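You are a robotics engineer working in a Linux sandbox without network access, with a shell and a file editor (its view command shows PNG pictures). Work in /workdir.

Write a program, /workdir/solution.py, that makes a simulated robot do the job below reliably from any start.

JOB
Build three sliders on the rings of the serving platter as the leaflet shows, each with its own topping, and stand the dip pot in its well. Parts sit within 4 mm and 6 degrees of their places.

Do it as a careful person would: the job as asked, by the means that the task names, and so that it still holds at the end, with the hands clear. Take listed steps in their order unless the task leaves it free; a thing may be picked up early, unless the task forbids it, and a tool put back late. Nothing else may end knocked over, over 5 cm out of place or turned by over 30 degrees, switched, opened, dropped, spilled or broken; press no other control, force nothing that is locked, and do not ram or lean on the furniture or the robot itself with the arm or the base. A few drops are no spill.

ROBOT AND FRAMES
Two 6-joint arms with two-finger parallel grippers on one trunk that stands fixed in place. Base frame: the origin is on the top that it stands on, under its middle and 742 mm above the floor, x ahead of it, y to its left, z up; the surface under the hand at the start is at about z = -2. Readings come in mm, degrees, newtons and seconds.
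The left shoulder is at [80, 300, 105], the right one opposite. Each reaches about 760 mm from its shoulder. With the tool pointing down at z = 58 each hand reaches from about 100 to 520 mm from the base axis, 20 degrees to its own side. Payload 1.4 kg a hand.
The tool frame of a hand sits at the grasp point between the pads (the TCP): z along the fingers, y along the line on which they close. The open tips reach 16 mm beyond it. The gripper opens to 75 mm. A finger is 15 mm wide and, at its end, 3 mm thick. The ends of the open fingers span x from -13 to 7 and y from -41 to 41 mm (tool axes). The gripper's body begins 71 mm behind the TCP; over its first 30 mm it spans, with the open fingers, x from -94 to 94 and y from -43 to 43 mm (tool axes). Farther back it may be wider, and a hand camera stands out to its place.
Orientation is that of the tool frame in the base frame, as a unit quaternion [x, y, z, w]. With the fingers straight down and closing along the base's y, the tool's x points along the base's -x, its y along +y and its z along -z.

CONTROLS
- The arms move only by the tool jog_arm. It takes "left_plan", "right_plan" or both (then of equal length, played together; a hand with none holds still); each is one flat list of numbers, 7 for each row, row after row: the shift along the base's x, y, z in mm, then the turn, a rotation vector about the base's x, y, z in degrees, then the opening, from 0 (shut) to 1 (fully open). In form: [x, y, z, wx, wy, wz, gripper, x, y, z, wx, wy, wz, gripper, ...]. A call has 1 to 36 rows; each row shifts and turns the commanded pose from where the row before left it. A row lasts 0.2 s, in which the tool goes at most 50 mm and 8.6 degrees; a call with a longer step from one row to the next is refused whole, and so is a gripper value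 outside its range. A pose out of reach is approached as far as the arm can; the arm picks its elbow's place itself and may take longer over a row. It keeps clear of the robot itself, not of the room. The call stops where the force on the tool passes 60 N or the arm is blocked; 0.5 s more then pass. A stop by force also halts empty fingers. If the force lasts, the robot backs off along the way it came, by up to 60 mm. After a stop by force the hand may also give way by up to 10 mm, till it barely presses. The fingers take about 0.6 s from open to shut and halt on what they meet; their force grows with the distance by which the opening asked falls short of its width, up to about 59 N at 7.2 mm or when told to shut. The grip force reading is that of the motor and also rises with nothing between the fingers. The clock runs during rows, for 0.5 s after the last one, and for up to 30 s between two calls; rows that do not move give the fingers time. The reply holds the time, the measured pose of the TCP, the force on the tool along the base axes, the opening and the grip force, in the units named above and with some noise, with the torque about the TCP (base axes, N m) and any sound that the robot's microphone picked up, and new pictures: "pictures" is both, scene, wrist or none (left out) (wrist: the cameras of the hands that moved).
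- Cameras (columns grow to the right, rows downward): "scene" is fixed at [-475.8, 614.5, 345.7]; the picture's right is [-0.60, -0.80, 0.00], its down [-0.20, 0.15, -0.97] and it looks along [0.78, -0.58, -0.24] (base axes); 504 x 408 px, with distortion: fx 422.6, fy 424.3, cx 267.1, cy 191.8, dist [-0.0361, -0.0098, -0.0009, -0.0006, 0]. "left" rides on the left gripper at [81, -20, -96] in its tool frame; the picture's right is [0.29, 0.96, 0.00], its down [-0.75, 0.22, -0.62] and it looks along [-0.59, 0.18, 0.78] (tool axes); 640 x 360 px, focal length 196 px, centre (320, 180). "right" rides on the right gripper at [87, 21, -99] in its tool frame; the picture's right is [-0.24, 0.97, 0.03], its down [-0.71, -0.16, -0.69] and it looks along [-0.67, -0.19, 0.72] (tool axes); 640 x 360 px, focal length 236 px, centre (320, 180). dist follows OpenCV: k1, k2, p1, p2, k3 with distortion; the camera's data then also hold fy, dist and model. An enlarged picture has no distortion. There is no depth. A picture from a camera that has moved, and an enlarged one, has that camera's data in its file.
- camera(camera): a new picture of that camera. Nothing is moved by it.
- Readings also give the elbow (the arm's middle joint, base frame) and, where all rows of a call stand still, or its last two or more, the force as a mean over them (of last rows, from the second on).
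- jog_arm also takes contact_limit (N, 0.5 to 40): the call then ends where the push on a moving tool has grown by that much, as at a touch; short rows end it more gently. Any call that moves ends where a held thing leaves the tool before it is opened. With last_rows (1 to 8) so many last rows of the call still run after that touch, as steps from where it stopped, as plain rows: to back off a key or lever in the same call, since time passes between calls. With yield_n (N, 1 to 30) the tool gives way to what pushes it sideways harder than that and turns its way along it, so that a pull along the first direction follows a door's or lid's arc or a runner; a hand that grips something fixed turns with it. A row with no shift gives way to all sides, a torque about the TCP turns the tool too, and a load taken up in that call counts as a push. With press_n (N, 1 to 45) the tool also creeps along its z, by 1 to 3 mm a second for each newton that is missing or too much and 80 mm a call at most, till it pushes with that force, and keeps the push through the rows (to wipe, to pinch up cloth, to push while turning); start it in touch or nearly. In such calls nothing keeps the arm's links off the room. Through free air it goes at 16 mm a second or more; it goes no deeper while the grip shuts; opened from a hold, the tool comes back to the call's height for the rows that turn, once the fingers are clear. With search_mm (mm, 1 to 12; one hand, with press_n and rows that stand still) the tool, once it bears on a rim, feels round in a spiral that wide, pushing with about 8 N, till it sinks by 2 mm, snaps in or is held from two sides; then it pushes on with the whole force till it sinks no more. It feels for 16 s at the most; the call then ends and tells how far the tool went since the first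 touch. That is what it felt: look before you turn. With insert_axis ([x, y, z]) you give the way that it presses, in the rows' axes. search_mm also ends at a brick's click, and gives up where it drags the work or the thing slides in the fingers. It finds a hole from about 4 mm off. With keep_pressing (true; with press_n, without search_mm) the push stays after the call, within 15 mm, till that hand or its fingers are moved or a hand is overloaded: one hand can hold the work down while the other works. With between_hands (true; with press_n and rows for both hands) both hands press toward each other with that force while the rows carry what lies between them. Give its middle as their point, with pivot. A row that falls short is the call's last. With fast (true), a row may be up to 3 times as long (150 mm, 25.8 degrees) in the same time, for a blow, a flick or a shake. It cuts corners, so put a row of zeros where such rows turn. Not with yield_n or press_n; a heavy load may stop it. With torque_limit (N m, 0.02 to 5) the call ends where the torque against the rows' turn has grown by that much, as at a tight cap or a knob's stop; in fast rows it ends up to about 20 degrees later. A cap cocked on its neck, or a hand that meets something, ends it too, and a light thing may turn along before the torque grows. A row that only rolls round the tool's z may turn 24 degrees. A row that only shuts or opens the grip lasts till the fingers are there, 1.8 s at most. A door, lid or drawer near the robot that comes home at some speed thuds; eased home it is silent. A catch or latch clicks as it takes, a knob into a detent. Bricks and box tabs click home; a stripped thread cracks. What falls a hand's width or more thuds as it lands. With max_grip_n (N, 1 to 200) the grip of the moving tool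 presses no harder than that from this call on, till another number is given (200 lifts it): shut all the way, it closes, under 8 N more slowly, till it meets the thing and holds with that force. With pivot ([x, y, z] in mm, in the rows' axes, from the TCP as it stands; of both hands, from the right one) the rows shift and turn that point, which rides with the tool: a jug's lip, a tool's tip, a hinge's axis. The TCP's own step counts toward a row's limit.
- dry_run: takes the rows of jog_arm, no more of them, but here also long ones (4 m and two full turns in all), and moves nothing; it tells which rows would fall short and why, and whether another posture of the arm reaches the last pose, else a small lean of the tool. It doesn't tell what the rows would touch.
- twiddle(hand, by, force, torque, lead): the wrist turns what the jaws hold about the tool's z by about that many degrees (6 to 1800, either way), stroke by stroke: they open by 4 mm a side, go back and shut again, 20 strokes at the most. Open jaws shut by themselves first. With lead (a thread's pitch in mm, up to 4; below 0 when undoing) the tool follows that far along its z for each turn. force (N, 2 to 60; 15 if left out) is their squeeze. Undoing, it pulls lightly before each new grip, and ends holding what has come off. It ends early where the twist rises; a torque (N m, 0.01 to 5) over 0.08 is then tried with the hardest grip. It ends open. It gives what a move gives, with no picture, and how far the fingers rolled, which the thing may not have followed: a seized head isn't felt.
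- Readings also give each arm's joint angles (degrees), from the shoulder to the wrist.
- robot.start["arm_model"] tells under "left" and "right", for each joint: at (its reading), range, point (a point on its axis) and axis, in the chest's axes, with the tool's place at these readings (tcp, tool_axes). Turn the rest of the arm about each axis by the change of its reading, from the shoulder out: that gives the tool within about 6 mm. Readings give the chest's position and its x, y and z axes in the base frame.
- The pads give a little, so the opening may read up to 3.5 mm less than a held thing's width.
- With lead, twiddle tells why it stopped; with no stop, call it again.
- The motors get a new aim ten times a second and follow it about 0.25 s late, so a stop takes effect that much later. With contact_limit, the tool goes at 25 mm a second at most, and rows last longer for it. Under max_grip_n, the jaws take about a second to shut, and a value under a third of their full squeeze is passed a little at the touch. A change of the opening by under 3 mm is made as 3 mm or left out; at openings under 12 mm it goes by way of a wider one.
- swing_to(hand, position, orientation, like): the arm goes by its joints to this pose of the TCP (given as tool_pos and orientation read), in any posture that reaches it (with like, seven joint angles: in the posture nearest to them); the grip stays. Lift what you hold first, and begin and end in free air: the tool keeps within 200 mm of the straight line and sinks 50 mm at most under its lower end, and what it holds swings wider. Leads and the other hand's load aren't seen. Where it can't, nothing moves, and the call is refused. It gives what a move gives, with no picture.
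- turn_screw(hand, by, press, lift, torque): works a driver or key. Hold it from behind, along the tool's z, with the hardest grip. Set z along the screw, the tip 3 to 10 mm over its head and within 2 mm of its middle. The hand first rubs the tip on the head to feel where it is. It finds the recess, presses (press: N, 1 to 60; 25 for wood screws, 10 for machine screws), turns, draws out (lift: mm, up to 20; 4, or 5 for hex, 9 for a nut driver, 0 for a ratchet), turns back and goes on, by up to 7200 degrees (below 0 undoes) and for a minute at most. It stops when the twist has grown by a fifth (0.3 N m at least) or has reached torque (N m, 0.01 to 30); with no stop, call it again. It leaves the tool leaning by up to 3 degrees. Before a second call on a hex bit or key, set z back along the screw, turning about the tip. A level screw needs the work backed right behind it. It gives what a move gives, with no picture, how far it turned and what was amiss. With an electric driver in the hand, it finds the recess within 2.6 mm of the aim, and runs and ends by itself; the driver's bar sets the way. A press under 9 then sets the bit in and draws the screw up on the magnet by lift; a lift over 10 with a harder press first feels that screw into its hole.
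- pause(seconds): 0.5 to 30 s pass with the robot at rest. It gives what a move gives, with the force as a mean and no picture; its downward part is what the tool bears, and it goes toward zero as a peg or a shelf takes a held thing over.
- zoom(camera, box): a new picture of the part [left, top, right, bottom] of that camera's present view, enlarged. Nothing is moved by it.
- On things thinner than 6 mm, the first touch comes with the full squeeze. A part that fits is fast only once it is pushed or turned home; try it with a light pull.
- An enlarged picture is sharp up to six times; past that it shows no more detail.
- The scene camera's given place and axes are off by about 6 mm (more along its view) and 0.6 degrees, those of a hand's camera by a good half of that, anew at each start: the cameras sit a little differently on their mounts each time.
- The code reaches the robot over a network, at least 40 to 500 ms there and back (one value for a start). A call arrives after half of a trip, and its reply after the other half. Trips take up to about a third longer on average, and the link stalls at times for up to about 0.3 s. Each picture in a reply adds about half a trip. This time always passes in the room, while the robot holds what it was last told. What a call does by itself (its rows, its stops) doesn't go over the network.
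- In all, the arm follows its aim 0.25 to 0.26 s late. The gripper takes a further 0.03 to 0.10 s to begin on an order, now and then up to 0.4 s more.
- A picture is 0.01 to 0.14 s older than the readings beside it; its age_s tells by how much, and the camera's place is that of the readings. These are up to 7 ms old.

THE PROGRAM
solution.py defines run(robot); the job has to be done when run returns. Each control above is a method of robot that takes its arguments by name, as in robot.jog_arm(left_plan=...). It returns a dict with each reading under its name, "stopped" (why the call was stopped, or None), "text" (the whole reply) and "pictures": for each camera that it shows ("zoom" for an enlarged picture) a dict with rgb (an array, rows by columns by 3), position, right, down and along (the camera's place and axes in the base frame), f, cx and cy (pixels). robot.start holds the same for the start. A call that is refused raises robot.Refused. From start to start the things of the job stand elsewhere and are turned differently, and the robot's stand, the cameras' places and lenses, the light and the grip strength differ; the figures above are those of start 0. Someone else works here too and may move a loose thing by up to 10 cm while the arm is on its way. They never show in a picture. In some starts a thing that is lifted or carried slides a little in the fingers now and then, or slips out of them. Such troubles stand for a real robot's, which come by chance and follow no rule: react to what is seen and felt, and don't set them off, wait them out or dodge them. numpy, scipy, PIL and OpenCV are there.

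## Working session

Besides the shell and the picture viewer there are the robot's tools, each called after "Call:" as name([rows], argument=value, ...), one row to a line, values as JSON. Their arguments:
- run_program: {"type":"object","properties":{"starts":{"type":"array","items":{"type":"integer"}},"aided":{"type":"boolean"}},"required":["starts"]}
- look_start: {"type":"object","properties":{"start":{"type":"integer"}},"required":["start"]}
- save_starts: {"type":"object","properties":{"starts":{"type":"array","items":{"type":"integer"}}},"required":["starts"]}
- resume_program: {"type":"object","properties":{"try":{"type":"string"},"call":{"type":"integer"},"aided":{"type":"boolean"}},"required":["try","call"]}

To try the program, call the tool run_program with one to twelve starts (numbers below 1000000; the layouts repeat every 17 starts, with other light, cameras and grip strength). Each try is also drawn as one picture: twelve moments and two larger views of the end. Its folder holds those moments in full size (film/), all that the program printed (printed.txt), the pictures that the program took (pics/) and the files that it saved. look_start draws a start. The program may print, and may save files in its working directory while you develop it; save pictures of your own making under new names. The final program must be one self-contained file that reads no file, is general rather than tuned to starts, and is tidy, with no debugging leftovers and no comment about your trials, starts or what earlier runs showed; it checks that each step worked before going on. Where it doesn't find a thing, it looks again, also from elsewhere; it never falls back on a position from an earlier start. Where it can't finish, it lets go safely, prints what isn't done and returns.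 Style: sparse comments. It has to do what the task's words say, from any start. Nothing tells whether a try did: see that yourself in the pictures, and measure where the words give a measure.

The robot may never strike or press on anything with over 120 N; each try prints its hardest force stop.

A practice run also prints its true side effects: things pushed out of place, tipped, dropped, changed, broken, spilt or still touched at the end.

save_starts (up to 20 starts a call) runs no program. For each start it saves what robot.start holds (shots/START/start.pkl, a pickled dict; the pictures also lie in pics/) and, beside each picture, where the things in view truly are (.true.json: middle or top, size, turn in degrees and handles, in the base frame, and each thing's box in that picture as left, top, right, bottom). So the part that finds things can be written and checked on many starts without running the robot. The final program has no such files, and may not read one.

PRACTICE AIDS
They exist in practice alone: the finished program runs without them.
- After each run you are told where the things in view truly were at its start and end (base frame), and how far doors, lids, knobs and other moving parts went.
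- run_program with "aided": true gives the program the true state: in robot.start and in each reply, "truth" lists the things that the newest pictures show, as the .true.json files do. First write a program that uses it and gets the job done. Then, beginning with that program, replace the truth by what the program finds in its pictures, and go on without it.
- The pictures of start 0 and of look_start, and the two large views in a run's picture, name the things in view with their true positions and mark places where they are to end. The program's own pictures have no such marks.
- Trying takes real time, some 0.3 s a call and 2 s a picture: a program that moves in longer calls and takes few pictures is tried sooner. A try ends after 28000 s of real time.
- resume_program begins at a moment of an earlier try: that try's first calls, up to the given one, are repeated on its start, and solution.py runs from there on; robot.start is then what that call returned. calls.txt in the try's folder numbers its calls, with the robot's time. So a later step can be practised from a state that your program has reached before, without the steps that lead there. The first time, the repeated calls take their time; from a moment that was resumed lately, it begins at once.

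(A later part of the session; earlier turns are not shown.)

```bash
cd /workdir; cat dev/mk.sh; wc -l dev/src/*.py; cat dev/src/a_head.py dev/src/b_vision.py
```

```text
#!/bin/sh
# mk.sh -> solution.py with debug lines and logger; mk.sh final -> clean file
cd /workdir
if [ "$1" = final ]; then cat dev/src/*.py | grep -v '#D$' > solution.py; else cat dev/src/*.py dev/logger.py > solution.py; fi
if [ "$1" = inject ]; then cat dev/inject.py >> solution.py; fi
python3 -c "import ast;ast.parse(open('solution.py').read())"
  120 dev/src/a_head.py
  250 dev/src/b_vision.py
  102 dev/src/c_arm.py
  373 dev/src/d_scene.py
  147 dev/src/e_plan.py
  456 dev/src/f_job.py
 1448 total
"""Build three sliders on the serving platter and stand the dip pot in its well.

The hand cameras fit the outlines of the parts and the platter. All fits go into one
adjustment that finds the things, their common size and the errors of the arms together.
"""
from copy import copy
from itertools import combinations, product
from types import SimpleNamespace

import cv2
import numpy as np
from numpy.linalg import inv, norm, solve
from scipy.ndimage import gaussian_filter1d, median_filter
from scipy.optimize import least_squares, linear_sum_assignment
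from scipy.spatial.transform import Rotation

DEG = np.pi / 180
UP = np.array([0., 0., 1.])
DOWN = np.diag([-1., 1., -1.])

# Shapes in mm at nominal size, as (radius, height) from the foot up.
PROFILE = {
    'dip pot': [(21.5, 0), (23, 2), (26, 35), (25.2, 36)],
    'bottom bun': [(26.5, 0), (28.5, 2.5), (29, 6), (29, 14.5), (28.3, 16)],
    'patty': [(25, 0), (27.1, 2), (27.6, 5), (27.6, 9), (27.1, 12), (25, 14)],
    'tomato': [(24.8, 0), (25.8, 2), (25.8, 8), (24.8, 10)],
    'onion': [(23.8, 0), (24.8, 2), (24.8, 8), (23.8, 10)],
    'pineapple': [(26.5, 0), (27.2, 1.5), (27.2, 9.5), (26.5, 11)],
    'top bun': [(27.5, 0), (29, 3), (29, 9), (27.5, 14.5), (24, 19.5), (19, 23.5), (12, 26.5), (4, 28)],
}
KINDS = list(PROFILE)
HEIGHT = {kind: shape[-1][1] for kind, shape in PROFILE.items()}
RADIUS = {kind: max(shape)[0] for kind, shape in PROFILE.items()}
RIM = {'dip pot': (23.8, 35.3), 'bottom bun': (29, 14.4), 'tomato': (25.2, 10), 'onion': (22.6, 10),
       'pineapple': (26.5, 11)}
SAUCE = (23.2, 29)
TRAY, TRAY_FLOOR, TRAY_RIM = np.array([162.5, 132.5, 0.]), 3.8, 12.

# Mean and spread of each kind's features in oddity().
LOOKS = {
    'dip pot': ([4.15, 0.71, 0.85, -2.87, -0.09, 0.03], [0.3, 0.05, 0.3, 0.3, 0.13, 0.1]),
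    'bottom bun': ([5.1, 0.55, -0.38, -2.64, 0.06, -0.25], [0.22, 0.07, 0.33, 0.16, 0.15, 0.1]),
    'patty': ([4.45, 0.67, 0.5, -2.0, -0.42, 0.25], [0.26, 0.045, 0.25, 0.2, 0.18, 0.12]),
    'tomato': ([5.05, 0.73, 1.53, -2.05, -0.34, 0.46], [0.22, 0.075, 0.27, 0.25, 0.2, 0.22]),
    'onion': ([5.1, 0.29, 0.57, -2.54, -0.11, -0.05], [0.21, 0.11, 0.32, 0.43, 0.22, 0.1]),
    'pineapple': ([5.2, 0.72, -1.2, -1.15, -1.5, -0.09], [0.22, 0.07, 0.45, 0.24, 0.22, 0.14]),
    'top bun': ([4.77, 0.65, 0.54, -2.22, 1.45, -0.28], [0.25, 0.07, 0.35, 0.24, 0.38, 0.13]),
}

# The platter's frame lies in the middle of its top.
BOARD, BOARD_HEIGHT = np.array([150., 80., 0.]), 18.
RINGS, RING_RADIUS = np.array([[-98., -32, 0], [0, -32, 0], [98, -32, 0]]), 33.3
WELL, WELL_RADIUS, WELL_DEPTH = np.array([49., 45, 0]), 24.5, 6.

# The leaflet: the pot first, then these layers, each listed from the ring farthest from the well.
LAYERS = [['bottom bun'] * 3, ['patty'] * 3, ['tomato', 'onion', 'pineapple'], ['top bun'] * 3]
STEPS = [('dip pot', WELL - WELL_DEPTH * UP)] + [
    (layer[ring], RINGS[ring] + sum(HEIGHT[below[ring]] for below in LAYERS[:n]) * UP)
    for n, layer in enumerate(LAYERS) for ring in range(3)]
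KIT = [kind for kind, _ in STEPS]

# Sections of a finger in the tool frame: z, least x, greatest x, thickness.
FINGER = [(16, -7, 4.3, 2.6), (-8, -27, 3.3, 8), (-20, -38, 5, 13), (-40, -70, 8, 20), (-50, -95, 9, 23),
          (-62, -95, 9, 25)]
PAD, TIPS = 0.7, np.array([0., 0., 16.])


def rot(v):
    return cv2.Rodrigues(np.array(v, float))[0]


def rotvec(R):
    return cv2.Rodrigues(np.array(R, float))[0][:, 0]


def skew(v):
    return np.array([[0, -v[2], v[1]], [v[2], 0, -v[0]], [-v[1], v[0], 0]])


def lever(v):
    """Maps a small shift and turn at one point to those at a point v away."""
    M = np.eye(6)
    M[:3, 3:] = -skew(v)
    return M


def twice(R):
    M = np.zeros((6, 6))
    M[:3, :3] = M[3:, 3:] = R
    return M


def lean(axis):
    """The least rotation that takes the vertical to this axis."""
    v = np.cross(UP, axis)
    return rot(v / (norm(v) + 1e-12) * np.arctan2(norm(v), axis[2]))


def apart(a, b):
    return norm(a[..., :2] - b[..., :2], axis=-1)


def circle(radius, z, n):
    a = (np.arange(n) + 0.5) * 2 * np.pi / n
    e = np.column_stack([np.cos(a), np.sin(a), 0 * a])
    return e * radius + z * UP, np.cross(UP, e)


def finger(width, side):
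    return np.array([[[x, side * (width / 2 + PAD + y), z] for x, y in ((a, 0), (b, 0), (b, t), (a, t))]
                     for z, a, b, t in FINGER])


CLOUD = {kind: np.vstack([circle(r, z, 72)[0] for r, z in shape]) for kind, shape in PROFILE.items()}


class Unfinished(Exception):
    pass


class View:
    """A hand camera's picture, with the camera's pose and a map of what hides what."""

    def __init__(self, picture):
        self.image = picture['rgb'].astype(np.float32)
        self.f, self.centre = picture['f'], np.array([picture['cx'], picture['cy']]) - 0.5
        self.p = np.array(picture['position'], float)
        self.R = rot(rotvec(np.column_stack([picture['right'], picture['down'], picture['along']])))
        self.cover = np.zeros(self.image.shape[:2], np.uint8)

    def project(self, X):
        d = (X - self.p) @ self.R
        return self.centre + self.f * d[..., :2] / np.maximum(d[..., 2:], 5.)

    def sample(self, u, image=None):
        u = np.float32(u)
        return cv2.remap(self.image if image is None else image, u[..., 0], u[..., 1], cv2.INTER_LINEAR,
                         borderMode=cv2.BORDER_REPLICATE)

    def sees(self, u, rank=200):
        u = np.float32(u)
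        return cv2.remap(self.cover, u[..., 0], u[..., 1], cv2.INTER_NEAREST,
                         borderValue=255).reshape(u.shape[:-1]) <= rank

    def hide(self, X, rank):
        if ((X - self.p) @ self.R[:, 2]).min() > 10:
            hull = cv2.convexHull(np.int32(np.rint(self.project(X))))
            cv2.fillConvexPoly(self.cover, hull, rank)
            cv2.polylines(self.cover, [hull], True, rank, int(self.f / 70))


def tones(rgb):
    v = np.log(rgb + 12)
    return np.stack([np.log(rgb.mean(-1) + 12), v[..., 0] - v[..., 1], v[..., 1] - v[..., 2]], -1)


def directions(rgb, faint):
    """Per pixel, the direction of its edge as a doubled angle, near unit length where the edge is not faint."""
    smooth = cv2.GaussianBlur(tones(rgb), (0, 0), 1) * np.float32([1, 2.5, 2.5])
    gx, gy = cv2.Sobel(smooth, -1, 1, 0) / 8, cv2.Sobel(smooth, -1, 0, 1) / 8
    a, b = (gx * gx - gy * gy).sum(-1), (2 * gx * gy).sum(-1)
    return np.dstack([a, b]) / (np.hypot(a, b) + faint ** 2)[..., None]


def circles(view, z, centre, half, radii, least):
    """Centres of round outlines on a level plane, best first."""
    cell = 2.
    t = np.arange(-half, half + 1, cell)
    X = np.stack(np.broadcast_arrays(centre[0] + t[None], centre[1] + t[:, None], z), -1)
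    u = view.project(X)
    free = np.float32(view.sees(u))
    a, b = directions(view.sample(u), 0.03).transpose(2, 0, 1) * free
    n = int(max(radii) / cell) + 4
    y, x = np.mgrid[-n:n + 1, -n:n + 1] * cell
    angle, best = 2 * np.arctan2(y, x), 0
    for radius in radii:
        k = np.exp(-0.5 * ((np.hypot(x, y) - radius) / 1.6) ** 2)
        k /= k.sum()
        score = cv2.filter2D(a, -1, k * np.cos(angle)) + cv2.filter2D(b, -1, k * np.sin(angle))
        best = np.maximum(best, score / np.maximum(cv2.filter2D(free, -1, k), 0.75))
    peaks = (best >= cv2.dilate(best, np.ones((19, 19)))) & (best > least)
    return X[peaks][np.argsort(-best[peaks])]


def outline(view, kind, p, R, size):
    """Points, tangents and types of the edges that a thing shows, in its own frame."""
    eye = solve(R, view.p - p) / size
    if kind == 'ring':
        edges = [(*circle(RING_RADIUS, 0, 48), 'line')]
    elif kind == 'platter':
        P, T = circle(1, 0, 48)
        edges = [(c + RING_RADIUS * P, T, 'line') for c in RINGS] + [(WELL + WELL_RADIUS * P, T, 'wood')]
        corners = BOARD * [[-1, -1, 0], [1, -1, 0], [1, 1, 0], [-1, 1, 0]]
        for a, b in zip(corners, np.roll(corners, -1, 0)):
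            t = np.linspace(0.04, 0.96, int(norm(b - a) / 12))[:, None]
            edges.append((a + t * (b - a), (b - a) / 300 + 0 * t, 'wood'))
    else:
        P = CLOUD[kind]
        u = view.project(p + size * P @ R.T)
        hull = cv2.convexHull(np.float32(u), returnPoints=False)[:, 0]
        hull = np.r_[hull, hull[0]]
        way = np.r_[0, np.cumsum(norm(np.diff(u[hull], axis=0), axis=1))]
        t = (np.arange(72) / 72 + [[-0.006], [0], [0.006]]) % 1 * way[-1]
        before, here, after = np.stack([np.interp(t, way, P[hull, k]) for k in range(3)], -1)
        pale = (kind == 'dip pot') | ((kind == 'bottom bun') & (here[:, 2] > 15))
        edges = [(here, (after - before) / 2, np.where(pale, 'step', 'colour'))]
        if kind in RIM:
            radius, z = RIM[kind]
            Q, T = circle(radius, z, 64)
            shown = (Q[:, :2] @ eye[:2] > radius * (radius + 0.25 * norm(eye))) | (kind == 'onion')
            if kind == 'dip pot':
                drop = (eye[2] - SAUCE[1]) / max(eye[2] - z, 1)
                shown = norm((eye + (Q - eye) * drop)[:, :2], axis=1) < SAUCE[0]
                S = circle(*SAUCE, 64)[0]
                inside = norm((eye + (S - eye) / drop)[:, :2], axis=1) < radius
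                edges.append((S[inside], T[inside], 'colour'))
            edges.append((Q[shown], T[shown], 'step'))
    return (np.vstack([e[0] for e in edges]), np.vstack([e[1] for e in edges]),
            np.concatenate([np.full(len(e[0]), e[2]) for e in edges]))


def edge_strength(view, u, normal, types, step, count, width):
    """Edge strength across an outline, plain and as a share between 0 and 1."""
    at = u[:, None] + (np.arange(-count - 8, count + 9) * step[:, None])[..., None] * normal[:, None]
    side = (normal[:, ::-1] * [1, -1] * width[:, None])[:, None]
    strip = np.mean([view.sample(at + k * side) for k in (-1, -0.5, 0, 0.5, 1)], 0)
    mean = gaussian_filter1d(strip, 3, axis=1) + 12
    level = norm(mean, axis=2)
    change = 4 * gaussian_filter1d(strip, 1.6, axis=1, order=1)
    grey = (change * mean).sum(2) / level
    # Shadows change brightness alone, so food is outlined mostly by its change of hue.
    hue = np.maximum((change ** 2).sum(2) - grey ** 2, 0)
    edge = np.sqrt(9 * hue + (np.where(types == 'colour', 0.3, 1)[:, None] * grey) ** 2)
    light = gaussian_filter1d(strip.sum(2), 2, axis=1)
    flanks = np.roll(light, 8, 1), np.roll(light, -8, 1)
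    ridge = (light - sum(flanks) / 2) * (light - np.maximum(*flanks) > 0.5 * abs(flanks[0] - flanks[1]))
    plain = np.where((types == 'line')[:, None], ridge, edge)
    return plain[:, 8:-8], (plain ** 2 / (plain ** 2 + (0.25 * level) ** 2))[:, 8:-8]


def fit(view, kind, p, R, size, reach=4., tilt=1.5, rank=200, keep_height=False):
    """Moves a thing's outline onto the edges near it. Gives None if too little of it is in view."""
    p0, R0 = p, R
    axes, depth = lean(p - view.p), reach
    if keep_height:
        axes[:, :2], depth = np.eye(3, 2), 2.5
    prior = np.eye(6) / (tilt * DEG) ** 2
    prior[:3, :3] = inv(axes * np.array([reach, reach, 1.4 * depth]) ** 2 @ axes.T)
    prior[3:, 3:] += 1e6 * np.outer(R[:, 2], R[:, 2]) * (kind != 'platter')
    for stage, tolerance in enumerate([reach] + [3.] * (2 if tilt > 5 else 0) + [1.2 if keep_height else 2., 1.2, 0.8]):
        P, T, types = outline(view, kind, p, R, size)
        X, T = p + size * P @ R.T, T @ R.T
        u, d = view.project(X), (X - view.p) @ view.R
        n = (view.project(X + T) - view.project(X - T))[:, ::-1] * [1, -1]
        n /= norm(n, axis=1)[:, None] + 1e-9
        shown = view.sees(u + 2.5 * n, rank) & view.sees(u - 2.5 * n, rank) & (d[:, 2] > 30)
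        if shown.sum() < 20:
            return None
        X, u, d, n, types = X[shown], u[shown], d[shown], n[shown], types[shown]
        g = np.column_stack([n, -(n * d[:, :2]).sum(1) / d[:, 2]]) * (view.f / d[:, 2:]) @ view.R.T
        px = norm(g, axis=1)
        step, count, rows = np.maximum(0.3 * px, 0.5), int(5 * tolerance + 4), np.arange(len(u))
        plain, share = edge_strength(view, u, n, types, step, count, 1.2 * px)
        if stage == 0:
            t = np.linspace(-reach, reach, 2 * int(reach) + 1)
            shifts = np.stack(np.meshgrid(t, t, np.linspace(-depth, depth, 7)), -1).reshape(-1, 3) @ axes.T
            k = np.clip(np.rint(shifts @ g.T / step).astype(int) + count, 0, 2 * count)
            p = p + shifts[np.argmax(share[rows, k].mean(1) - 0.02 * (shifts @ prior[:3, :3] * shifts).sum(1))]
            continue
        offset = np.arange(-count, count + 1) * step[:, None]
        limit = tolerance * np.maximum(px, 1.2)
        share[:, 1:-1] *= (plain[:, 1:-1] > plain[:, :-2]) & (plain[:, 1:-1] >= plain[:, 2:])
        k = 1 + (share * np.exp(-0.5 * (offset / limit[:, None] / 1.5) ** 2))[:, 1:-1].argmax(1)
        a, b, c = plain[rows, k - 1], plain[rows, k], plain[rows, k + 1]
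        found = offset[rows, k] + step * np.clip(0.5 * (a - c) / np.minimum(a - 2 * b + c, -1e-9), -1, 1)
        weight = share[rows, k] * np.where(types == 'wood', 0.15, 1) / (0.4 ** 2 + (0.35 * px) ** 2)
        J = np.hstack([g, np.cross(X - p, g)])
        pull, x = prior @ np.r_[p - p0, rotvec(R @ inv(R0))], np.zeros(6)
        for _ in range(5):
            w = weight / (1 + ((found - J @ x) / limit / 0.7) ** 2) ** 2
            information = J.T @ (w[:, None] * J)
            x = solve(information + prior, J.T @ (w * found) - pull)
        p, R = p + x[:3], rot(x[3:]) @ R
    on_edge = (abs(found - J @ x) < 1.3 * limit) & (share[rows, k] > 0.2)
    return SimpleNamespace(kind=kind, p=p, R=R, size=size, information=information, shown=shown.mean(),
                           points=u + found[:, None] * n, on_edge=on_edge,  #D
                           match=on_edge.mean(), evidence=share[rows, k] @ on_edge)


def fit_leaning(view, kind, p, R, size, rank=200):
    """The best fit for a part that may lean, begun from several leans about its top."""
    turns = [rot(np.array([x, y, 0]) * 9 * DEG) for x, y in ((0, 0), (1, 0), (-1, 0), (0, 1), (0, -1))]
    top = size * HEIGHT[kind] * R[:, 2]
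    fits = [fit(view, kind, p + top - turn @ top, turn @ R, size, 8., 10., rank) for turn in turns]
    return max(filter(None, fits), key=lambda found: found.evidence, default=None)


def oddity(view, found, rank=200):
    """How far the colour of a part's top and of its light and dark specks is from that of its kind, in spreads."""
    radii = np.arange(3, 20, 2.)
    z = {'dip pot': 32 + 0 * radii, 'top bun': 28 - radii ** 2 / 85}.get(found.kind, HEIGHT[found.kind] + 0 * radii)
    P = np.vstack([circle(r, h, int(3 * r))[0] for r, h in zip(radii, z)])
    u = view.project(found.p + found.size * P @ found.R.T)
    u = u[view.sees(u, rank)]
    if len(u) < 120:
        return np.inf
    rgb = view.sample(u[None])[0]
    ground, colour = median_filter(rgb, (7, 1)), np.median(rgb, 0)
    dark, light = np.log(abs(np.percentile((rgb - ground) / (ground[:, :1] + 12), [6, 94], 0)) + 0.02)
    vivid = norm(tones(colour)[1:])
    features = np.array([np.log(colour[0] + 12), vivid / (0.4 + vivid), np.arcsinh(colour @ [1, -2, 1] / 40),
                         dark[0], light[1:].mean() - dark[0], light[0] - light[1]])
    mean, spread = LOOKS[found.kind]
    return norm((features - mean) / spread)


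def likeness(view, found, rank=200):
    """Between 0 and 1: how well outline and colours agree with the kind that was fitted."""
    if found is None:
        return 0.
    shape = np.clip((found.match - 0.4) / 0.45, 0, 1)
    if found.kind == 'platter':
        return shape

    def band(radius, z):
        u = view.project(found.p + found.size * circle(radius, z, 48)[0] @ found.R.T)
        return np.median(tones(view.sample(u[None])[0]), 0)

    if found.kind == 'ring':
        return shape * (norm(band(18, 0) - band(41, 0)) < 0.4)
    if found.kind == 'dip pot':
        shape *= np.clip((band(8, 32)[1] - band(25, 33)[1]) / 0.45, 0.1, 1)
    return shape / (1 + (oddity(view, found, rank) / 4.2) ** 6)


def confirmed(view, found, rank=200):
    """Whether a thing is where it was expected. Unlike likeness(), this puts up with shadow and glare."""
    if found is None or found.match < 0.55:
        return False
    return found.kind == 'platter' or (found.match > 0.85 and found.shown > 0.6) or oddity(view, found, rank) < 5.5


def fingertips(views, width):
    """How far the camera sits from its stated place, from the open tips in views given in the tool frame."""
    view, edges = views[0], np.mean([directions(view.image, 0.05) for view in views], 0)
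    tips, seen, scores = [], [], []
    for side in (-1, 1):
        X = finger(width, side)[:2].reshape(-1, 3)
        u = view.project(X)
        hull = cv2.convexHull(np.float32(u), returnPoints=False)[:, 0]
        points, expected = [], []
        for a, b in zip(hull, np.roll(hull, -1)):
            if min(a, b) < 4:
                d = u[b] - u[a]
                count, angle = 16 if max(a, b) > 3 else int(norm(d) / 2) + 1, 2 * np.arctan2(-d[0], d[1])
                points += [u[a] + (i + 0.5) / count * d for i in range(count)]
                expected += [(np.cos(angle), np.sin(angle))] * count
        best = np.zeros(2)
        for t in (np.arange(-40., 41), np.linspace(-1, 1, 17)):
            shifts = best + np.stack(np.meshgrid(t, t), -1).reshape(-1, 2)
            score = (view.sample(np.array(points) + shifts[:, None], edges) * expected).sum(2).mean(1)
            best = shifts[score.argmax()]
        tips.append(X[:4].mean(0))
        seen.append(view.project(tips[-1]) + best)
        scores.append(score.max())
    result = least_squares(lambda d: (view.project(np.array(tips) - d) - seen).ravel(), np.zeros(3))
    print('      tip residual', result.fun, np.round(scores, 2).tolist())  #D
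    return result.x, min(scores) * (abs(result.fun).max() < 5 and norm(result.x) < 22)
```

```bash
cd /workdir; cat dev/src/c_arm.py dev/src/d_scene.py
```

```text
class Arm:
    """Kinematics of one arm, its latest readings, and the errors that separate them from the truth."""

    # Expected errors: joint zeros, joint gains, sag with reach, base shift and turn, tool shift and turn.
    SPREAD = np.r_[np.array([.7, .9, .7, 2.5, 2.5, 2.5, .15, .3, .3, .3, .5, .15, .3, .3]) * DEG,
                   9, 7, 4, np.array([.6, .9, .3]) * DEG, 1, 1, 1, np.full(3, .4 * DEG)]

    def __init__(self, name, start):
        model, chest, real = start['arm_model'][name], np.array(start['chest position']), [0, 1, 3, 4, 5, 6]
        self.name, self.side = name, 1 if name == 'left' else -1
        self.limits = ((np.array(model['range']) - np.array(model['at'])[:, None]) * DEG)[real]
        self.points = np.array(model['point'])[real] + chest
        self.axes = np.array([a / norm(a) for a in np.array(model['axis'])[real]])
        self.tcp, self.tool = model['tcp'] + chest, rot(rotvec(np.array(model['tool_axes']).T))
        self.base = self.points[0] * [1, 1, 0]
        self.wrist = self.points[5] + self.axes[5] * ((self.points[4] - self.points[5]) @ self.axes[5])
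        self.errors, self.slack = np.zeros(len(self.SPREAD)), np.zeros(6)
        self.opening, self.held, self.last_view = 75., None, None
        self.read(start)
        view = View(start['pictures'][name])
        self.stated_eye, self.eye_axes = (view.p - self.p) @ self.R, self.R.T @ view.R
        self.eye = self.stated_eye

    def read(self, reply):
        self.p = np.array(reply[self.name + '_tool_pos'], float)
        self.R = Rotation.from_quat(reply[self.name + '_orientation']).as_matrix()
        self.width = reply[self.name + '_grip_width']

    def joints(self, p, R):
        """Joint angles, counted from those at the start, and how many degrees they stay within their limits."""
        turn = R @ self.tool.T
        wrist, rest = p + turn @ (self.wrist - self.tcp) - self.base, self.wrist - self.base
        swing = np.arctan2(wrist[1], wrist[0]) - np.arctan2(rest[1], rest[0])
        back, across = rot(-swing * UP), self.axes[1]
        plane = np.cross(across, UP) - 1j * UP
        roll_axis = back @ turn @ self.axes[5]
        yaw = np.arcsin(self.axes[5] @ across) - np.arcsin(np.clip(roll_axis @ across, -1, 1))
        pitch = np.angle((roll_axis @ plane) / (self.axes[5] @ plane))
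        roll = rotvec((rot(pitch * across) @ rot(yaw * self.axes[4])).T @ back @ turn) @ self.axes[5]
        upper, fore, hand = np.diff([*self.points[1:4], self.wrist], axis=0) @ plane
        span = (back @ wrist + self.base - self.points[1]) @ plane - hand * np.exp(1j * pitch)
        cosine = (abs(span) ** 2 - abs(upper) ** 2 - abs(fore) ** 2) / (2 * abs(upper * fore))
        bend = np.arccos(np.clip(cosine, -1, 1))
        elbow = bend - np.angle(fore / upper)
        shoulder = np.angle(span / (upper + fore * np.exp(1j * elbow)))
        q = np.array([swing * self.axes[0, 2], shoulder, elbow, pitch - shoulder - elbow, yaw, roll])
        read_and_true = np.array([q, q + self.errors[:6]])
        margin = np.minimum(read_and_true - self.limits[:, 0], self.limits[:, 1] - read_and_true).min()
        return q, min(margin, bend - 22 * DEG) / DEG

    def locate(self, q, slack):
        """The hand's true pose at these joint angles, and how it depends on the errors."""
        e = self.errors
        blend = np.hstack([np.eye(6), np.diag(q), q[1] * np.eye(6)[:, 2:4]])
        R = rot(e[17:20])
        t = self.base + e[14:17] - R @ self.base
        points, axes = [], []
        for point, axis, angle in zip(self.points, self.axes, q + blend @ e[:14]):
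            points.append(R @ point + t)
            axes.append(R @ axis)
            R = R @ rot(angle * axis)
            t = points[-1] - R @ point
        p, R = R @ (self.tcp + self.tool @ e[20:23]) + t, R @ self.tool @ rot(e[23:26])
        by_joint = np.vstack([np.cross(axes, p - points).T, np.transpose(axes)])
        return p + slack[:3], rot(slack[3:]) @ R, np.hstack([by_joint @ blend, lever(p - self.base), twice(R)])

    def pose(self):
        return self.locate(self.joints(self.p, self.R)[0], self.slack)[:2]

    def reading_for(self, p, R):
        """What the arm reads when the hand truly is at this pose, and the joints' margin there."""
        read_p, read_R = p, R
        for _ in range(4):
            q, margin = self.joints(read_p, read_R)
            true_p, true_R, _ = self.locate(q, self.slack)
            read_p, read_R = read_p + p - true_p, R @ true_R.T @ read_R
        return read_p, read_R, margin

    def reading_within_reach(self, p, R):
        """The reading for this pose, with the fingers leaning outward as far as the joints need it."""
        axis = rot(self.bearing(p) * DEG * UP) @ [0, -DEG, 0]
        readings = (self.reading_for(p, rot(tilt * axis) @ R) for tilt in range(0, 25, 2))
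        return next((reading for reading in readings if reading[2] > 1), self.reading_for(p, R))[:2]

    def nudge(self, shift):
        """A row that shifts the hand and leaves the wrist joints, which have the most play, as they are."""
        J = self.locate(self.joints(self.p, self.R)[0], self.slack)[2][:, :3]
        return np.r_[shift, J[3:] @ solve(J[:3], shift) / DEG]

    def bearing(self, p):
        return np.arctan2(p[1] - self.base[1], p[0] - self.base[0]) / DEG

    def station(self, outward, reach, z, tilt=0):
        bearing = self.side * outward
        return self.base + rot(bearing * DEG * UP) @ [reach, 0, z], attitude(bearing, tilt)


def attitude(yaw, tilt):
    """Fingers down, closing level, their tips leaning by tilt toward the direction yaw."""
    return rot(yaw * DEG * UP) @ rot([0, -tilt * DEG, 0]) @ DOWN


class Thing:
    """A part, by the middle of its foot, or the platter. Its height is rest @ (table, tray floor, size)."""

    def __init__(self, kind, p, R, rest):
        self.kind, self.p, self.R, self.rest = kind, p, R, rest


ON_TABLE, ON_TRAY = np.array([1., 0., 0.]), np.array([1., 1., 0.])


def on_platter(height=0.):
    return np.array([1., 0., BOARD_HEIGHT + height])


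class Scene:
    """What the cameras have seen, and the estimate that explains it best."""

    # Table height, tray floor, common size; then for each kind its own size and the bias of its edges in pixels.
    USUAL = np.r_[-4, TRAY_FLOOR, 1, np.zeros(2 * len(KINDS))]
    SPREAD = np.r_[8, 0.3, 0.06, [0.01, 0.3] * len(KINDS)]

    def __init__(self, arms):
        self.arms, self.views, self.parts, self.platter, self.rims = arms, [], [], None, []
        self.common = self.USUAL.copy()

    @property
    def size(self):
        return self.common[2]

    def level(self, rest):
        return rest @ self.common[:3]

    def spot(self, point):
        return self.platter.p + self.size * self.platter.R @ point

    def local(self, p):
        return (p - self.platter.p) @ self.platter.R / self.size

    def top(self, part):
        return (part.p + self.size * CLOUD[part.kind] @ part.R.T)[:, 2].max()

    def covered(self, part):
        return any(apart(other.p, part.p) < 25 and other.p[2] > part.p[2] + 4 for other in self.parts)

    def add(self, arm, picture):
        view = View(picture)
        R = view.R @ arm.eye_axes.T
        view.q = arm.joints(view.p - R @ arm.stated_eye, R)[0]
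        view.arm, view.width, view.slack, view.seen = arm, arm.width, np.zeros(6), {}
        if arm.last_view:
            view.slack, view.seen, arm.last_view.seen = arm.last_view.slack, arm.last_view.seen, {}
        self.aim(view)
        self.mask(view)
        self.views.append(view)
        arm.last_view = view
        return view

    @staticmethod
    def aim(view):
        view.hand_p, view.hand_R, by_errors = view.arm.locate(view.q, view.slack)
        view.p, view.R = view.hand_p + view.hand_R @ view.arm.eye, view.hand_R @ view.arm.eye_axes
        return by_errors

    def mask(self, view):
        view.cover[:] = 0
        order = sorted(self.parts, key=lambda t: t.p[2] - apart(t.p, view.p))
        view.rank = {part: i + 1 for i, part in enumerate(order)}
        for part in order:
            view.hide(part.p + self.size * CLOUD[part.kind] @ part.R.T, view.rank[part])
        held = view.arm.held
        if held:
            view.hide(view.hand_p + (held.p + self.size * CLOUD[held.part.kind] @ held.R.T) @ view.hand_R.T, 200)
        for sections in (finger(view.width, -1), finger(view.width, 1)):
            for pair in zip(sections, sections[1:]):
                view.hide(view.hand_p + np.vstack(pair) @ view.hand_R.T, 255)

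    @staticmethod
    def sighting(view, found):
        """A fit in the camera's frame, with the errors that averaging over edge points does not remove."""
        d = (found.p - view.p) @ view.R
        information = twice(view.R.T) @ found.information @ twice(view.R)
        if found.kind == 'platter':
            noise, depth = np.diag([0.1] * 3 + [0.002] * 3) ** 2, 0.002
        else:
            noise, depth = np.diag([0.25 + 0.3 * norm(d) / view.f] * 3 + [0.03] * 3) ** 2, 0.008
            axis = found.R[:, 2] @ view.R
            noise[3:, 3:] += 100 * np.outer(axis, axis)
        noise[:3, :3] += depth ** 2 * np.outer(d, d)
        return SimpleNamespace(kind=found.kind, d=d / found.size, R=view.R.T @ found.R, shown=found.shown, f=view.f,
                               weight=solve(np.eye(6) + information @ noise, information),
                               trust=200 if found.kind == 'platter' and found.match > 0.85 else 20)

    def sighted(self, view, sighting):
        """The pose that one sighting gives, and how its place depends on the common values."""
        factor = np.zeros(len(self.common))
        factor[2] = 1
        if sighting.kind in KINDS:
            i = 3 + 2 * KINDS.index(sighting.kind)
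            factor[i:i + 2] = 1, sighting.d[2] / sighting.f / RADIUS[sighting.kind]
        ray = view.R @ sighting.d
        return view.p + ray * (factor @ self.common), view.R @ sighting.R, np.outer(ray, factor)

    def adjust(self, rounds=2):
        """Robust least squares over the common values, the arms' errors, the things and each view's slack."""
        views = [view for view in self.views if view.seen]
        things = list(dict.fromkeys(thing for view in views for thing in view.seen))
        ends = np.cumsum([0, len(self.common)] + [len(Arm.SPREAD)] * 2 + [6] * len(things))
        index = {key: slice(a, b) for key, a, b in zip([self, *self.arms, *things], ends, ends[1:])}
        n, stiff = ends[-1], np.repeat([0.5, 0.2 * DEG], 3) ** -2
        for _ in range(rounds):
            H, b, slacks = np.zeros((n, n)), np.zeros(n), []
            prior = np.r_[self.SPREAD, Arm.SPREAD, Arm.SPREAD] ** -2
            H[np.diag_indices(n)] = np.r_[prior, np.tile([1e-4] * 3 + [1.] * 3, len(things))]
            b[:len(prior)] = -prior * np.concatenate([self.common - self.USUAL] + [a.errors for a in self.arms])
            for thing in things:
                if thing.rest is not None:
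                    i = index[thing].start
                    columns = [0, 1, 2, i + 2, i + 3, i + 4]
                    J = np.hstack([np.outer([-1, 0, 0], thing.rest), np.eye(3)])
                    w = np.array([0.15, 0.001, 0.001]) ** -2
                    H[np.ix_(columns, columns)] += J.T * w @ J
                    b[columns] -= J.T * w @ [thing.p[2] - self.level(thing.rest), -thing.R[1, 2], thing.R[0, 2]]
            for view in views:
                by_errors = self.aim(view)
                columns = np.r_[(index[self], index[view.arm], *(index[thing] for thing in view.seen))]
                m, own = len(columns), np.eye(6 * len(view.seen))
                rows, weighted, misses = [], [], []
                for k, (thing, sighting) in enumerate(view.seen.items()):
                    p, R, by_common = self.sighted(view, sighting)
                    turn = rotvec(R @ thing.R.T) if thing.kind == 'platter' else skew(thing.R[:, 2]) @ R[:, 2]
                    miss, by_hand = np.concatenate([p - thing.p, turn]), lever(p - view.hand_p)
                    rows.append(np.hstack([np.vstack([by_common, 0 * by_common]), by_hand @ by_errors,
                                           -own[6 * k:6 * k + 6], by_hand]))
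                    weighted.append(sighting.weight @ rows[-1] / (1 + miss @ sighting.weight @ miss / sighting.trust))
                    misses.append(miss)
                A, c = np.vstack(rows).T @ np.vstack(weighted), -np.concatenate(misses) @ np.vstack(weighted)
                slack = solve(A[m:, m:] + np.diag(stiff), np.column_stack([A[m:, :m], c[m:] - stiff * view.slack]))
                H[np.ix_(columns, columns)] += A[:m, :m] - A[:m, m:] @ slack[:, :m]
                b[columns] += c[:m] - A[:m, m:] @ slack[:, m]
                slacks.append((columns, slack))
            x = solve(H, b)
            self.common += x[index[self]]
            for arm in self.arms:
                arm.errors += x[index[arm]]
            for thing in things:
                thing.p, thing.R = thing.p + x[index[thing]][:3], rot(x[index[thing]][3:]) @ thing.R
            for view, (columns, slack) in zip(views, slacks):
                view.slack = view.slack + slack[:, -1] - slack[:, :-1] @ x[columns]
        for view in self.views:
            self.aim(view)

    def detect(self, view, kinds, z, tilt=3., expected=()):
        """Things of these kinds that stand at about height z: the best fit and the likeness to each kind."""
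        centre = view.p + view.R[:, 2] * 150
        spots = list(circles(view, z + 14, centre, 300, np.arange(21, 39, 1.5), 0.42)[:20])
        if 'dip pot' in kinds:
            spots += list(circles(view, z + 35, centre, 300, np.arange(20, 30, 1.5), 0.42)[:20])
        detections = []
        for spot in spots:
            fits, scores = {}, {}
            for kind in kinds if spot[2] < z + 20 else ['dip pot']:
                foot = z + (BOARD_HEIGHT - TRAY_FLOOR) * (kind == 'ring')
                height = foot + {'ring': 0, 'dip pot': 34, 'bottom bun': 14, 'top bun': 12}.get(kind, 8)
                p = view.p + (spot - view.p) * (view.p[2] - height) / (view.p[2] - spot[2])
                guess = SimpleNamespace(kind=kind, p=np.r_[p[:2], foot], R=np.eye(3), size=self.size, match=1)
                if likeness(view, guess) > 0.01:
                    found = fit(view, kind, guess.p, guess.R, self.size, 12., tilt)
                    if found and found.shown > 0.55 and abs(found.p[2] - foot) < 0.15 * norm(p - view.p):
                        fits[kind], scores[kind] = found, likeness(view, found)
            if scores and max(scores.values()) > 0.25:
                best = max(scores, key=lambda kind: scores[kind] * (1.3 if kind in expected else 1))
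                detections.append((fits[best], scores))
        detections.sort(key=lambda d: -max(d[1].values()) * d[0].match)
        return [d for i, d in enumerate(detections) if all(apart(d[0].p, e[0].p) > 35 for e in detections[:i])]

    def take_stock(self):
        """Builds the map from all views so far. Gives the names of what is still missing."""
        self.parts, self.platter, entries = [], None, []
        for view in self.views:
            self.mask(view)
            if not hasattr(view, 'detections'):
                view.detections = [(self.sighting(view, found), scores)
                                   for found, scores in self.detect(view, KINDS + ['ring'], self.level(ON_TRAY))]
            entries += [(view, *detection) for detection in view.detections]
        entries.sort(key=lambda e: norm(e[1].d) / max(e[2].values()))
        for gate in (0, 18, 25, 30, 30):
            votes = {}
            for view in self.views:
                view.seen = {}
            for view, sighting, scores in entries:
                rest = on_platter() if sighting.kind == 'ring' else ON_TRAY
                ray = view.R @ sighting.d
                p = view.p + ray * ((self.level(rest) - view.p[2]) / ray[2] if gate else self.size)
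                thing = min(votes, key=lambda t: apart(t.p, p), default=None)
                if thing is None or apart(thing.p, p) >= gate:
                    thing = Thing(sighting.kind, p, np.eye(3), rest)
                    votes[thing] = dict.fromkeys(KINDS + ['ring'], 0.)
                if thing.kind == sighting.kind:
                    view.seen[thing] = sighting
                for kind, score in scores.items():
                    votes[thing][kind] += score ** 2 * min(1, (260 / norm(sighting.d)) ** 2)
            self.adjust(5)
        self.votes = votes  #D
        rings = [t for t in votes if max(votes[t], key=votes[t].get) == 'ring']
        self.platter = self.find_platter([ring.p for ring in rings], self.views)
        others = [t for t in votes if t not in rings and (self.platter is None or self.outside(t.p) > 0)]
        others.sort(key=lambda t: -max(votes[t].values()))
        others = [t for i, t in enumerate(others) if all(apart(t.p, stronger.p) > 45 for stronger in others[:i])]
        table = np.array([[votes[t][kind] for kind in KIT] for t in others]).reshape(-1, len(KIT))
        missing = list(KIT)
        for i, j in zip(*linear_sum_assignment(table, maximize=True)):
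            if table[i, j] > max(0.6, 0.4 * table[i].max()):
                self.parts.append(Thing(KIT[j], others[i].p, np.eye(3), ON_TRAY))
                missing.remove(KIT[j])
        for _ in range(2):
            for view in self.views:
                self.mask(view)
                view.seen = {}
                self.track(view, self.landmarks())
            self.adjust(4)
        return missing + ['platter'] * (self.platter is None)

    def find_platter(self, rings, views):
        guesses = []
        for (a, b), (i, j) in product(combinations(rings, 2), product(range(3), repeat=2)):
            if i != j and abs(apart(a, b) / apart(RINGS[i], RINGS[j]) / self.size - 1) < 0.1:
                d = (b - a) * np.sign(j - i)
                R = rot(np.arctan2(d[1], d[0]) * UP)
                p = (a + b - self.size * R @ (RINGS[i] + RINGS[j])) / 2
                if all(apart(p, guess.p) > 20 for guess in guesses):
                    guesses.append(Thing('platter', np.r_[p[:2], self.level(on_platter())], R, on_platter()))
        evidence = {}
        for guess in guesses:
            fits = [fit(view, 'platter', guess.p, guess.R, self.size, 8.) for view in views]
            if any(found and found.match > 0.65 and found.shown > 0.4 for found in fits):
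                evidence[guess] = sum(found.evidence for found in fits if found)
        print('platter evidence', np.round(sorted(evidence.values())))  #D
        return max(evidence, key=evidence.get, default=None)

    def find_trays(self):
        """Fits a rim round the parts on either side of the platter."""
        for side in (-1, 1):
            anchors = {part: part.p for part in self.parts if side * (part.p[1] - self.platter.p[1]) > 0}
            if not anchors:
                continue
            P = np.array(list(anchors.values()))
            middle, t = np.r_[P.mean(0)[:2], self.common[0] + TRAY_RIM - 1], np.arange(-260, 261, 2.)
            X = middle + np.stack(np.broadcast_arrays(t[None], t[:, None], 0), -1)
            edges, total = 0, 1e-3
            for view in self.views:
                u = view.project(X)
                weight = view.sees(u, 0) * ((X - view.p) @ view.R[:, 2] > 50) * (250 / norm(X - view.p, axis=2)) ** 4
                edges, total = edges + directions(view.sample(u), 0.03) @ [1, 1j] * weight, total + weight
            best = 0, None
            for angle in np.arange(180) * DEG:
                R, aligned = rot(angle * UP), np.real(edges / total * np.exp(-2j * angle))
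                turned = cv2.warpAffine(aligned, cv2.getRotationMatrix2D((130, 130), angle / DEG, 1), aligned.shape)
                low, high = ((P - middle) @ R).min(0) - 20, ((P - middle) @ R).max(0) + 20
                lines = [gaussian_filter1d(image[(t > low[k]) & (t < high[k])].mean(0), 1.5)
                         for k, image in ((1, turned), (0, -turned.T))]
                for half in np.outer(np.arange(0.88, 1.1, 0.01), TRAY):
                    scores = np.array([np.interp([t - h, t + h], t, line).sum(0) * (t - h < a) * (t + h > b)
                                       for line, h, a, b in zip(lines, half, low, high)])
                    if scores.max(1).sum() > best[0]:
                        best = scores.max(1).sum(), (middle + R[:, :2] @ t[scores.argmax(1)], R, half)
            print('tray', round(best[0], 2), best[1][0], best[1][2] * 2, rotvec(best[1][1])[2] / DEG)  #D
            if best[0] > 1.5:
                self.rims.append((anchors, *best[1]))

    def trays(self):
        """Middle, axes and half size of each tray. They follow their parts as the map is refined."""
        for anchors, middle, R, half in self.rims:
            yield middle + np.median([part.p - p for part, p in anchors.items()], 0), R, half

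    def track(self, view, things):
        """Fits things of the map in a view. Gives those that should be in plain sight and are not."""
        absent = []
        for thing in things:
            distance, rank = norm(thing.p - view.p), view.rank.get(thing, 0)
            view.seen.pop(thing, None)
            if distance > 400:
                continue
            stacked = thing.kind not in ('platter', 'dip pot') and thing.rest is not None and thing.rest[2] > 0
            if stacked or thing.rest is ON_TRAY or thing is self.platter:
                found = fit(view, thing.kind, thing.p, thing.R, self.size, 8., 0.3 if stacked else 1.5, rank, stacked)
            else:
                found = fit_leaning(view, thing.kind, thing.p, thing.R, self.size, rank)
            if found and (found.shown > 0.45 or thing is self.platter):
                if confirmed(view, found, rank):
                    view.seen[thing] = self.sighting(view, found)
                elif distance < 280 and (found.match < 0.4 if thing is self.platter else found.shown > 0.6):
                    absent.append(thing)
        return absent

    def landmarks(self):
        """What is followed from view to view. Layers of a stack look too much alike from the side."""
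        parts = [part for part in self.parts if part.rest is ON_TRAY and not self.covered(part)]
        return parts + [self.platter] * bool(self.platter)

    def forget(self, thing):
        """The thing has moved: its earlier sightings go on serving the arms' calibration only."""
        former = copy(thing)
        for view in self.views:
            if thing in view.seen:
                view.seen[former] = view.seen.pop(thing)
        return former

    def missing(self):
        kinds = list(KIT)
        for part in self.parts + [arm.held.part for arm in self.arms if arm.held]:
            kinds.remove(part.kind)
        return kinds

    def update(self, view, things):
        """Takes a new view in, following things that have shifted. Gives those that are gone."""
        absent = self.track(view, things)
        self.adjust()
        for thing in [thing for thing in things if thing in view.seen and view.seen[thing].shown > 0.6]:
            p = self.sighted(view, view.seen[thing])[0]
            distance = norm(p - view.p)
            if norm(np.cross(p - thing.p, p - view.p)) > (1 + distance / 100) * distance:
                print('   shifted', thing.kind, p - thing.p, round(distance))  #D
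                sighting = view.seen.pop(thing)
                if distance < 260:
                    self.forget(thing)
                    view.seen[thing], thing.p = sighting, p
                self.adjust()
        view.arm.slack = view.slack
        return absent

    def outside(self, X):
        """How far points are outside the platter's footprint."""
        return self.size * (abs(self.local(X)) - BOARD)[..., :2].max(-1)

    def find_rest(self, view, part):
        """Takes a stray part to lie flat on what is under it, unless the view fits clearly better with a lean."""
        on_tray = any((abs((part.p - middle) @ R) - half)[:2].max() < 0 for middle, R, half in self.trays())
        rest = on_platter() if self.outside(part.p) < 0 else ON_TRAY if on_tray else ON_TABLE
        if under := [HEIGHT[other.kind] for other in self.parts if other is not part and apart(other.p, part.p) < 22]:
            rest = rest + sum(under) * UP
        p, rank = np.r_[part.p[:2], self.level(rest)], view.rank[part]
        flat = fit(view, part.kind, p, np.eye(3), self.size, 14., 0.3, rank, True)
        free = fit_leaning(view, part.kind, part.p, part.R, self.size, rank)
        print('   rest', rest, flat and (round(flat.match, 2), flat.p - p), free and (round(free.match, 2), free.p - p, free.R[:2, 2] / DEG))  #D
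        if flat and free and flat.match > max(0.8, free.match - 0.08) and abs(flat.p[2] - p[2]) < 3.5:
            self.forget(part)
            part.p, part.R, part.rest = flat.p, np.eye(3), rest

    def explained(self, view, found, scores):
        """Whether a fit is only a known part mistaken for another, or lies where it would be hidden."""
        middle = found.p + HEIGHT[found.kind] / 2 * found.R[:, 2]
        for part in self.parts:
            top = self.top(part)
            heights = np.array([(part.p[2] + top) / 2, top, middle[2]])
            misses = apart(view.p + np.outer(heights - view.p[2], middle - view.p) / (middle[2] - view.p[2]), part.p)
            mistaken = misses[0] < 14 and scores.get(part.kind, 0) >= scores[found.kind]
            if mistaken or (middle[2] < top + 2 and any(misses < [22, 22, 35])):
                return True
        floor = on_platter() if self.outside(found.p) < -15 else ON_TABLE
        return found.p[2] < self.level(floor) - 11

    def discover(self, view, kinds):
        """A part of one of these kinds that is not on the map, at whatever height it lies."""
        best, part = 0.6, None
        highest = max([self.top(p) for p in self.parts if p.kind != 'dip pot'] + [self.level(on_platter())])
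        for z in np.arange(self.level(ON_TRAY), highest + 10, 16):
            for found, scores in self.detect(view, KINDS, z, 10., kinds):
                score = scores[found.kind] * (0.5 + found.match / 2) * (found.kind in kinds)
                if score > best and found.p[2] < highest + 15 and not self.explained(view, found, scores):
                    best, part = score, Thing(found.kind, found.p, found.R, None)
        return part
```

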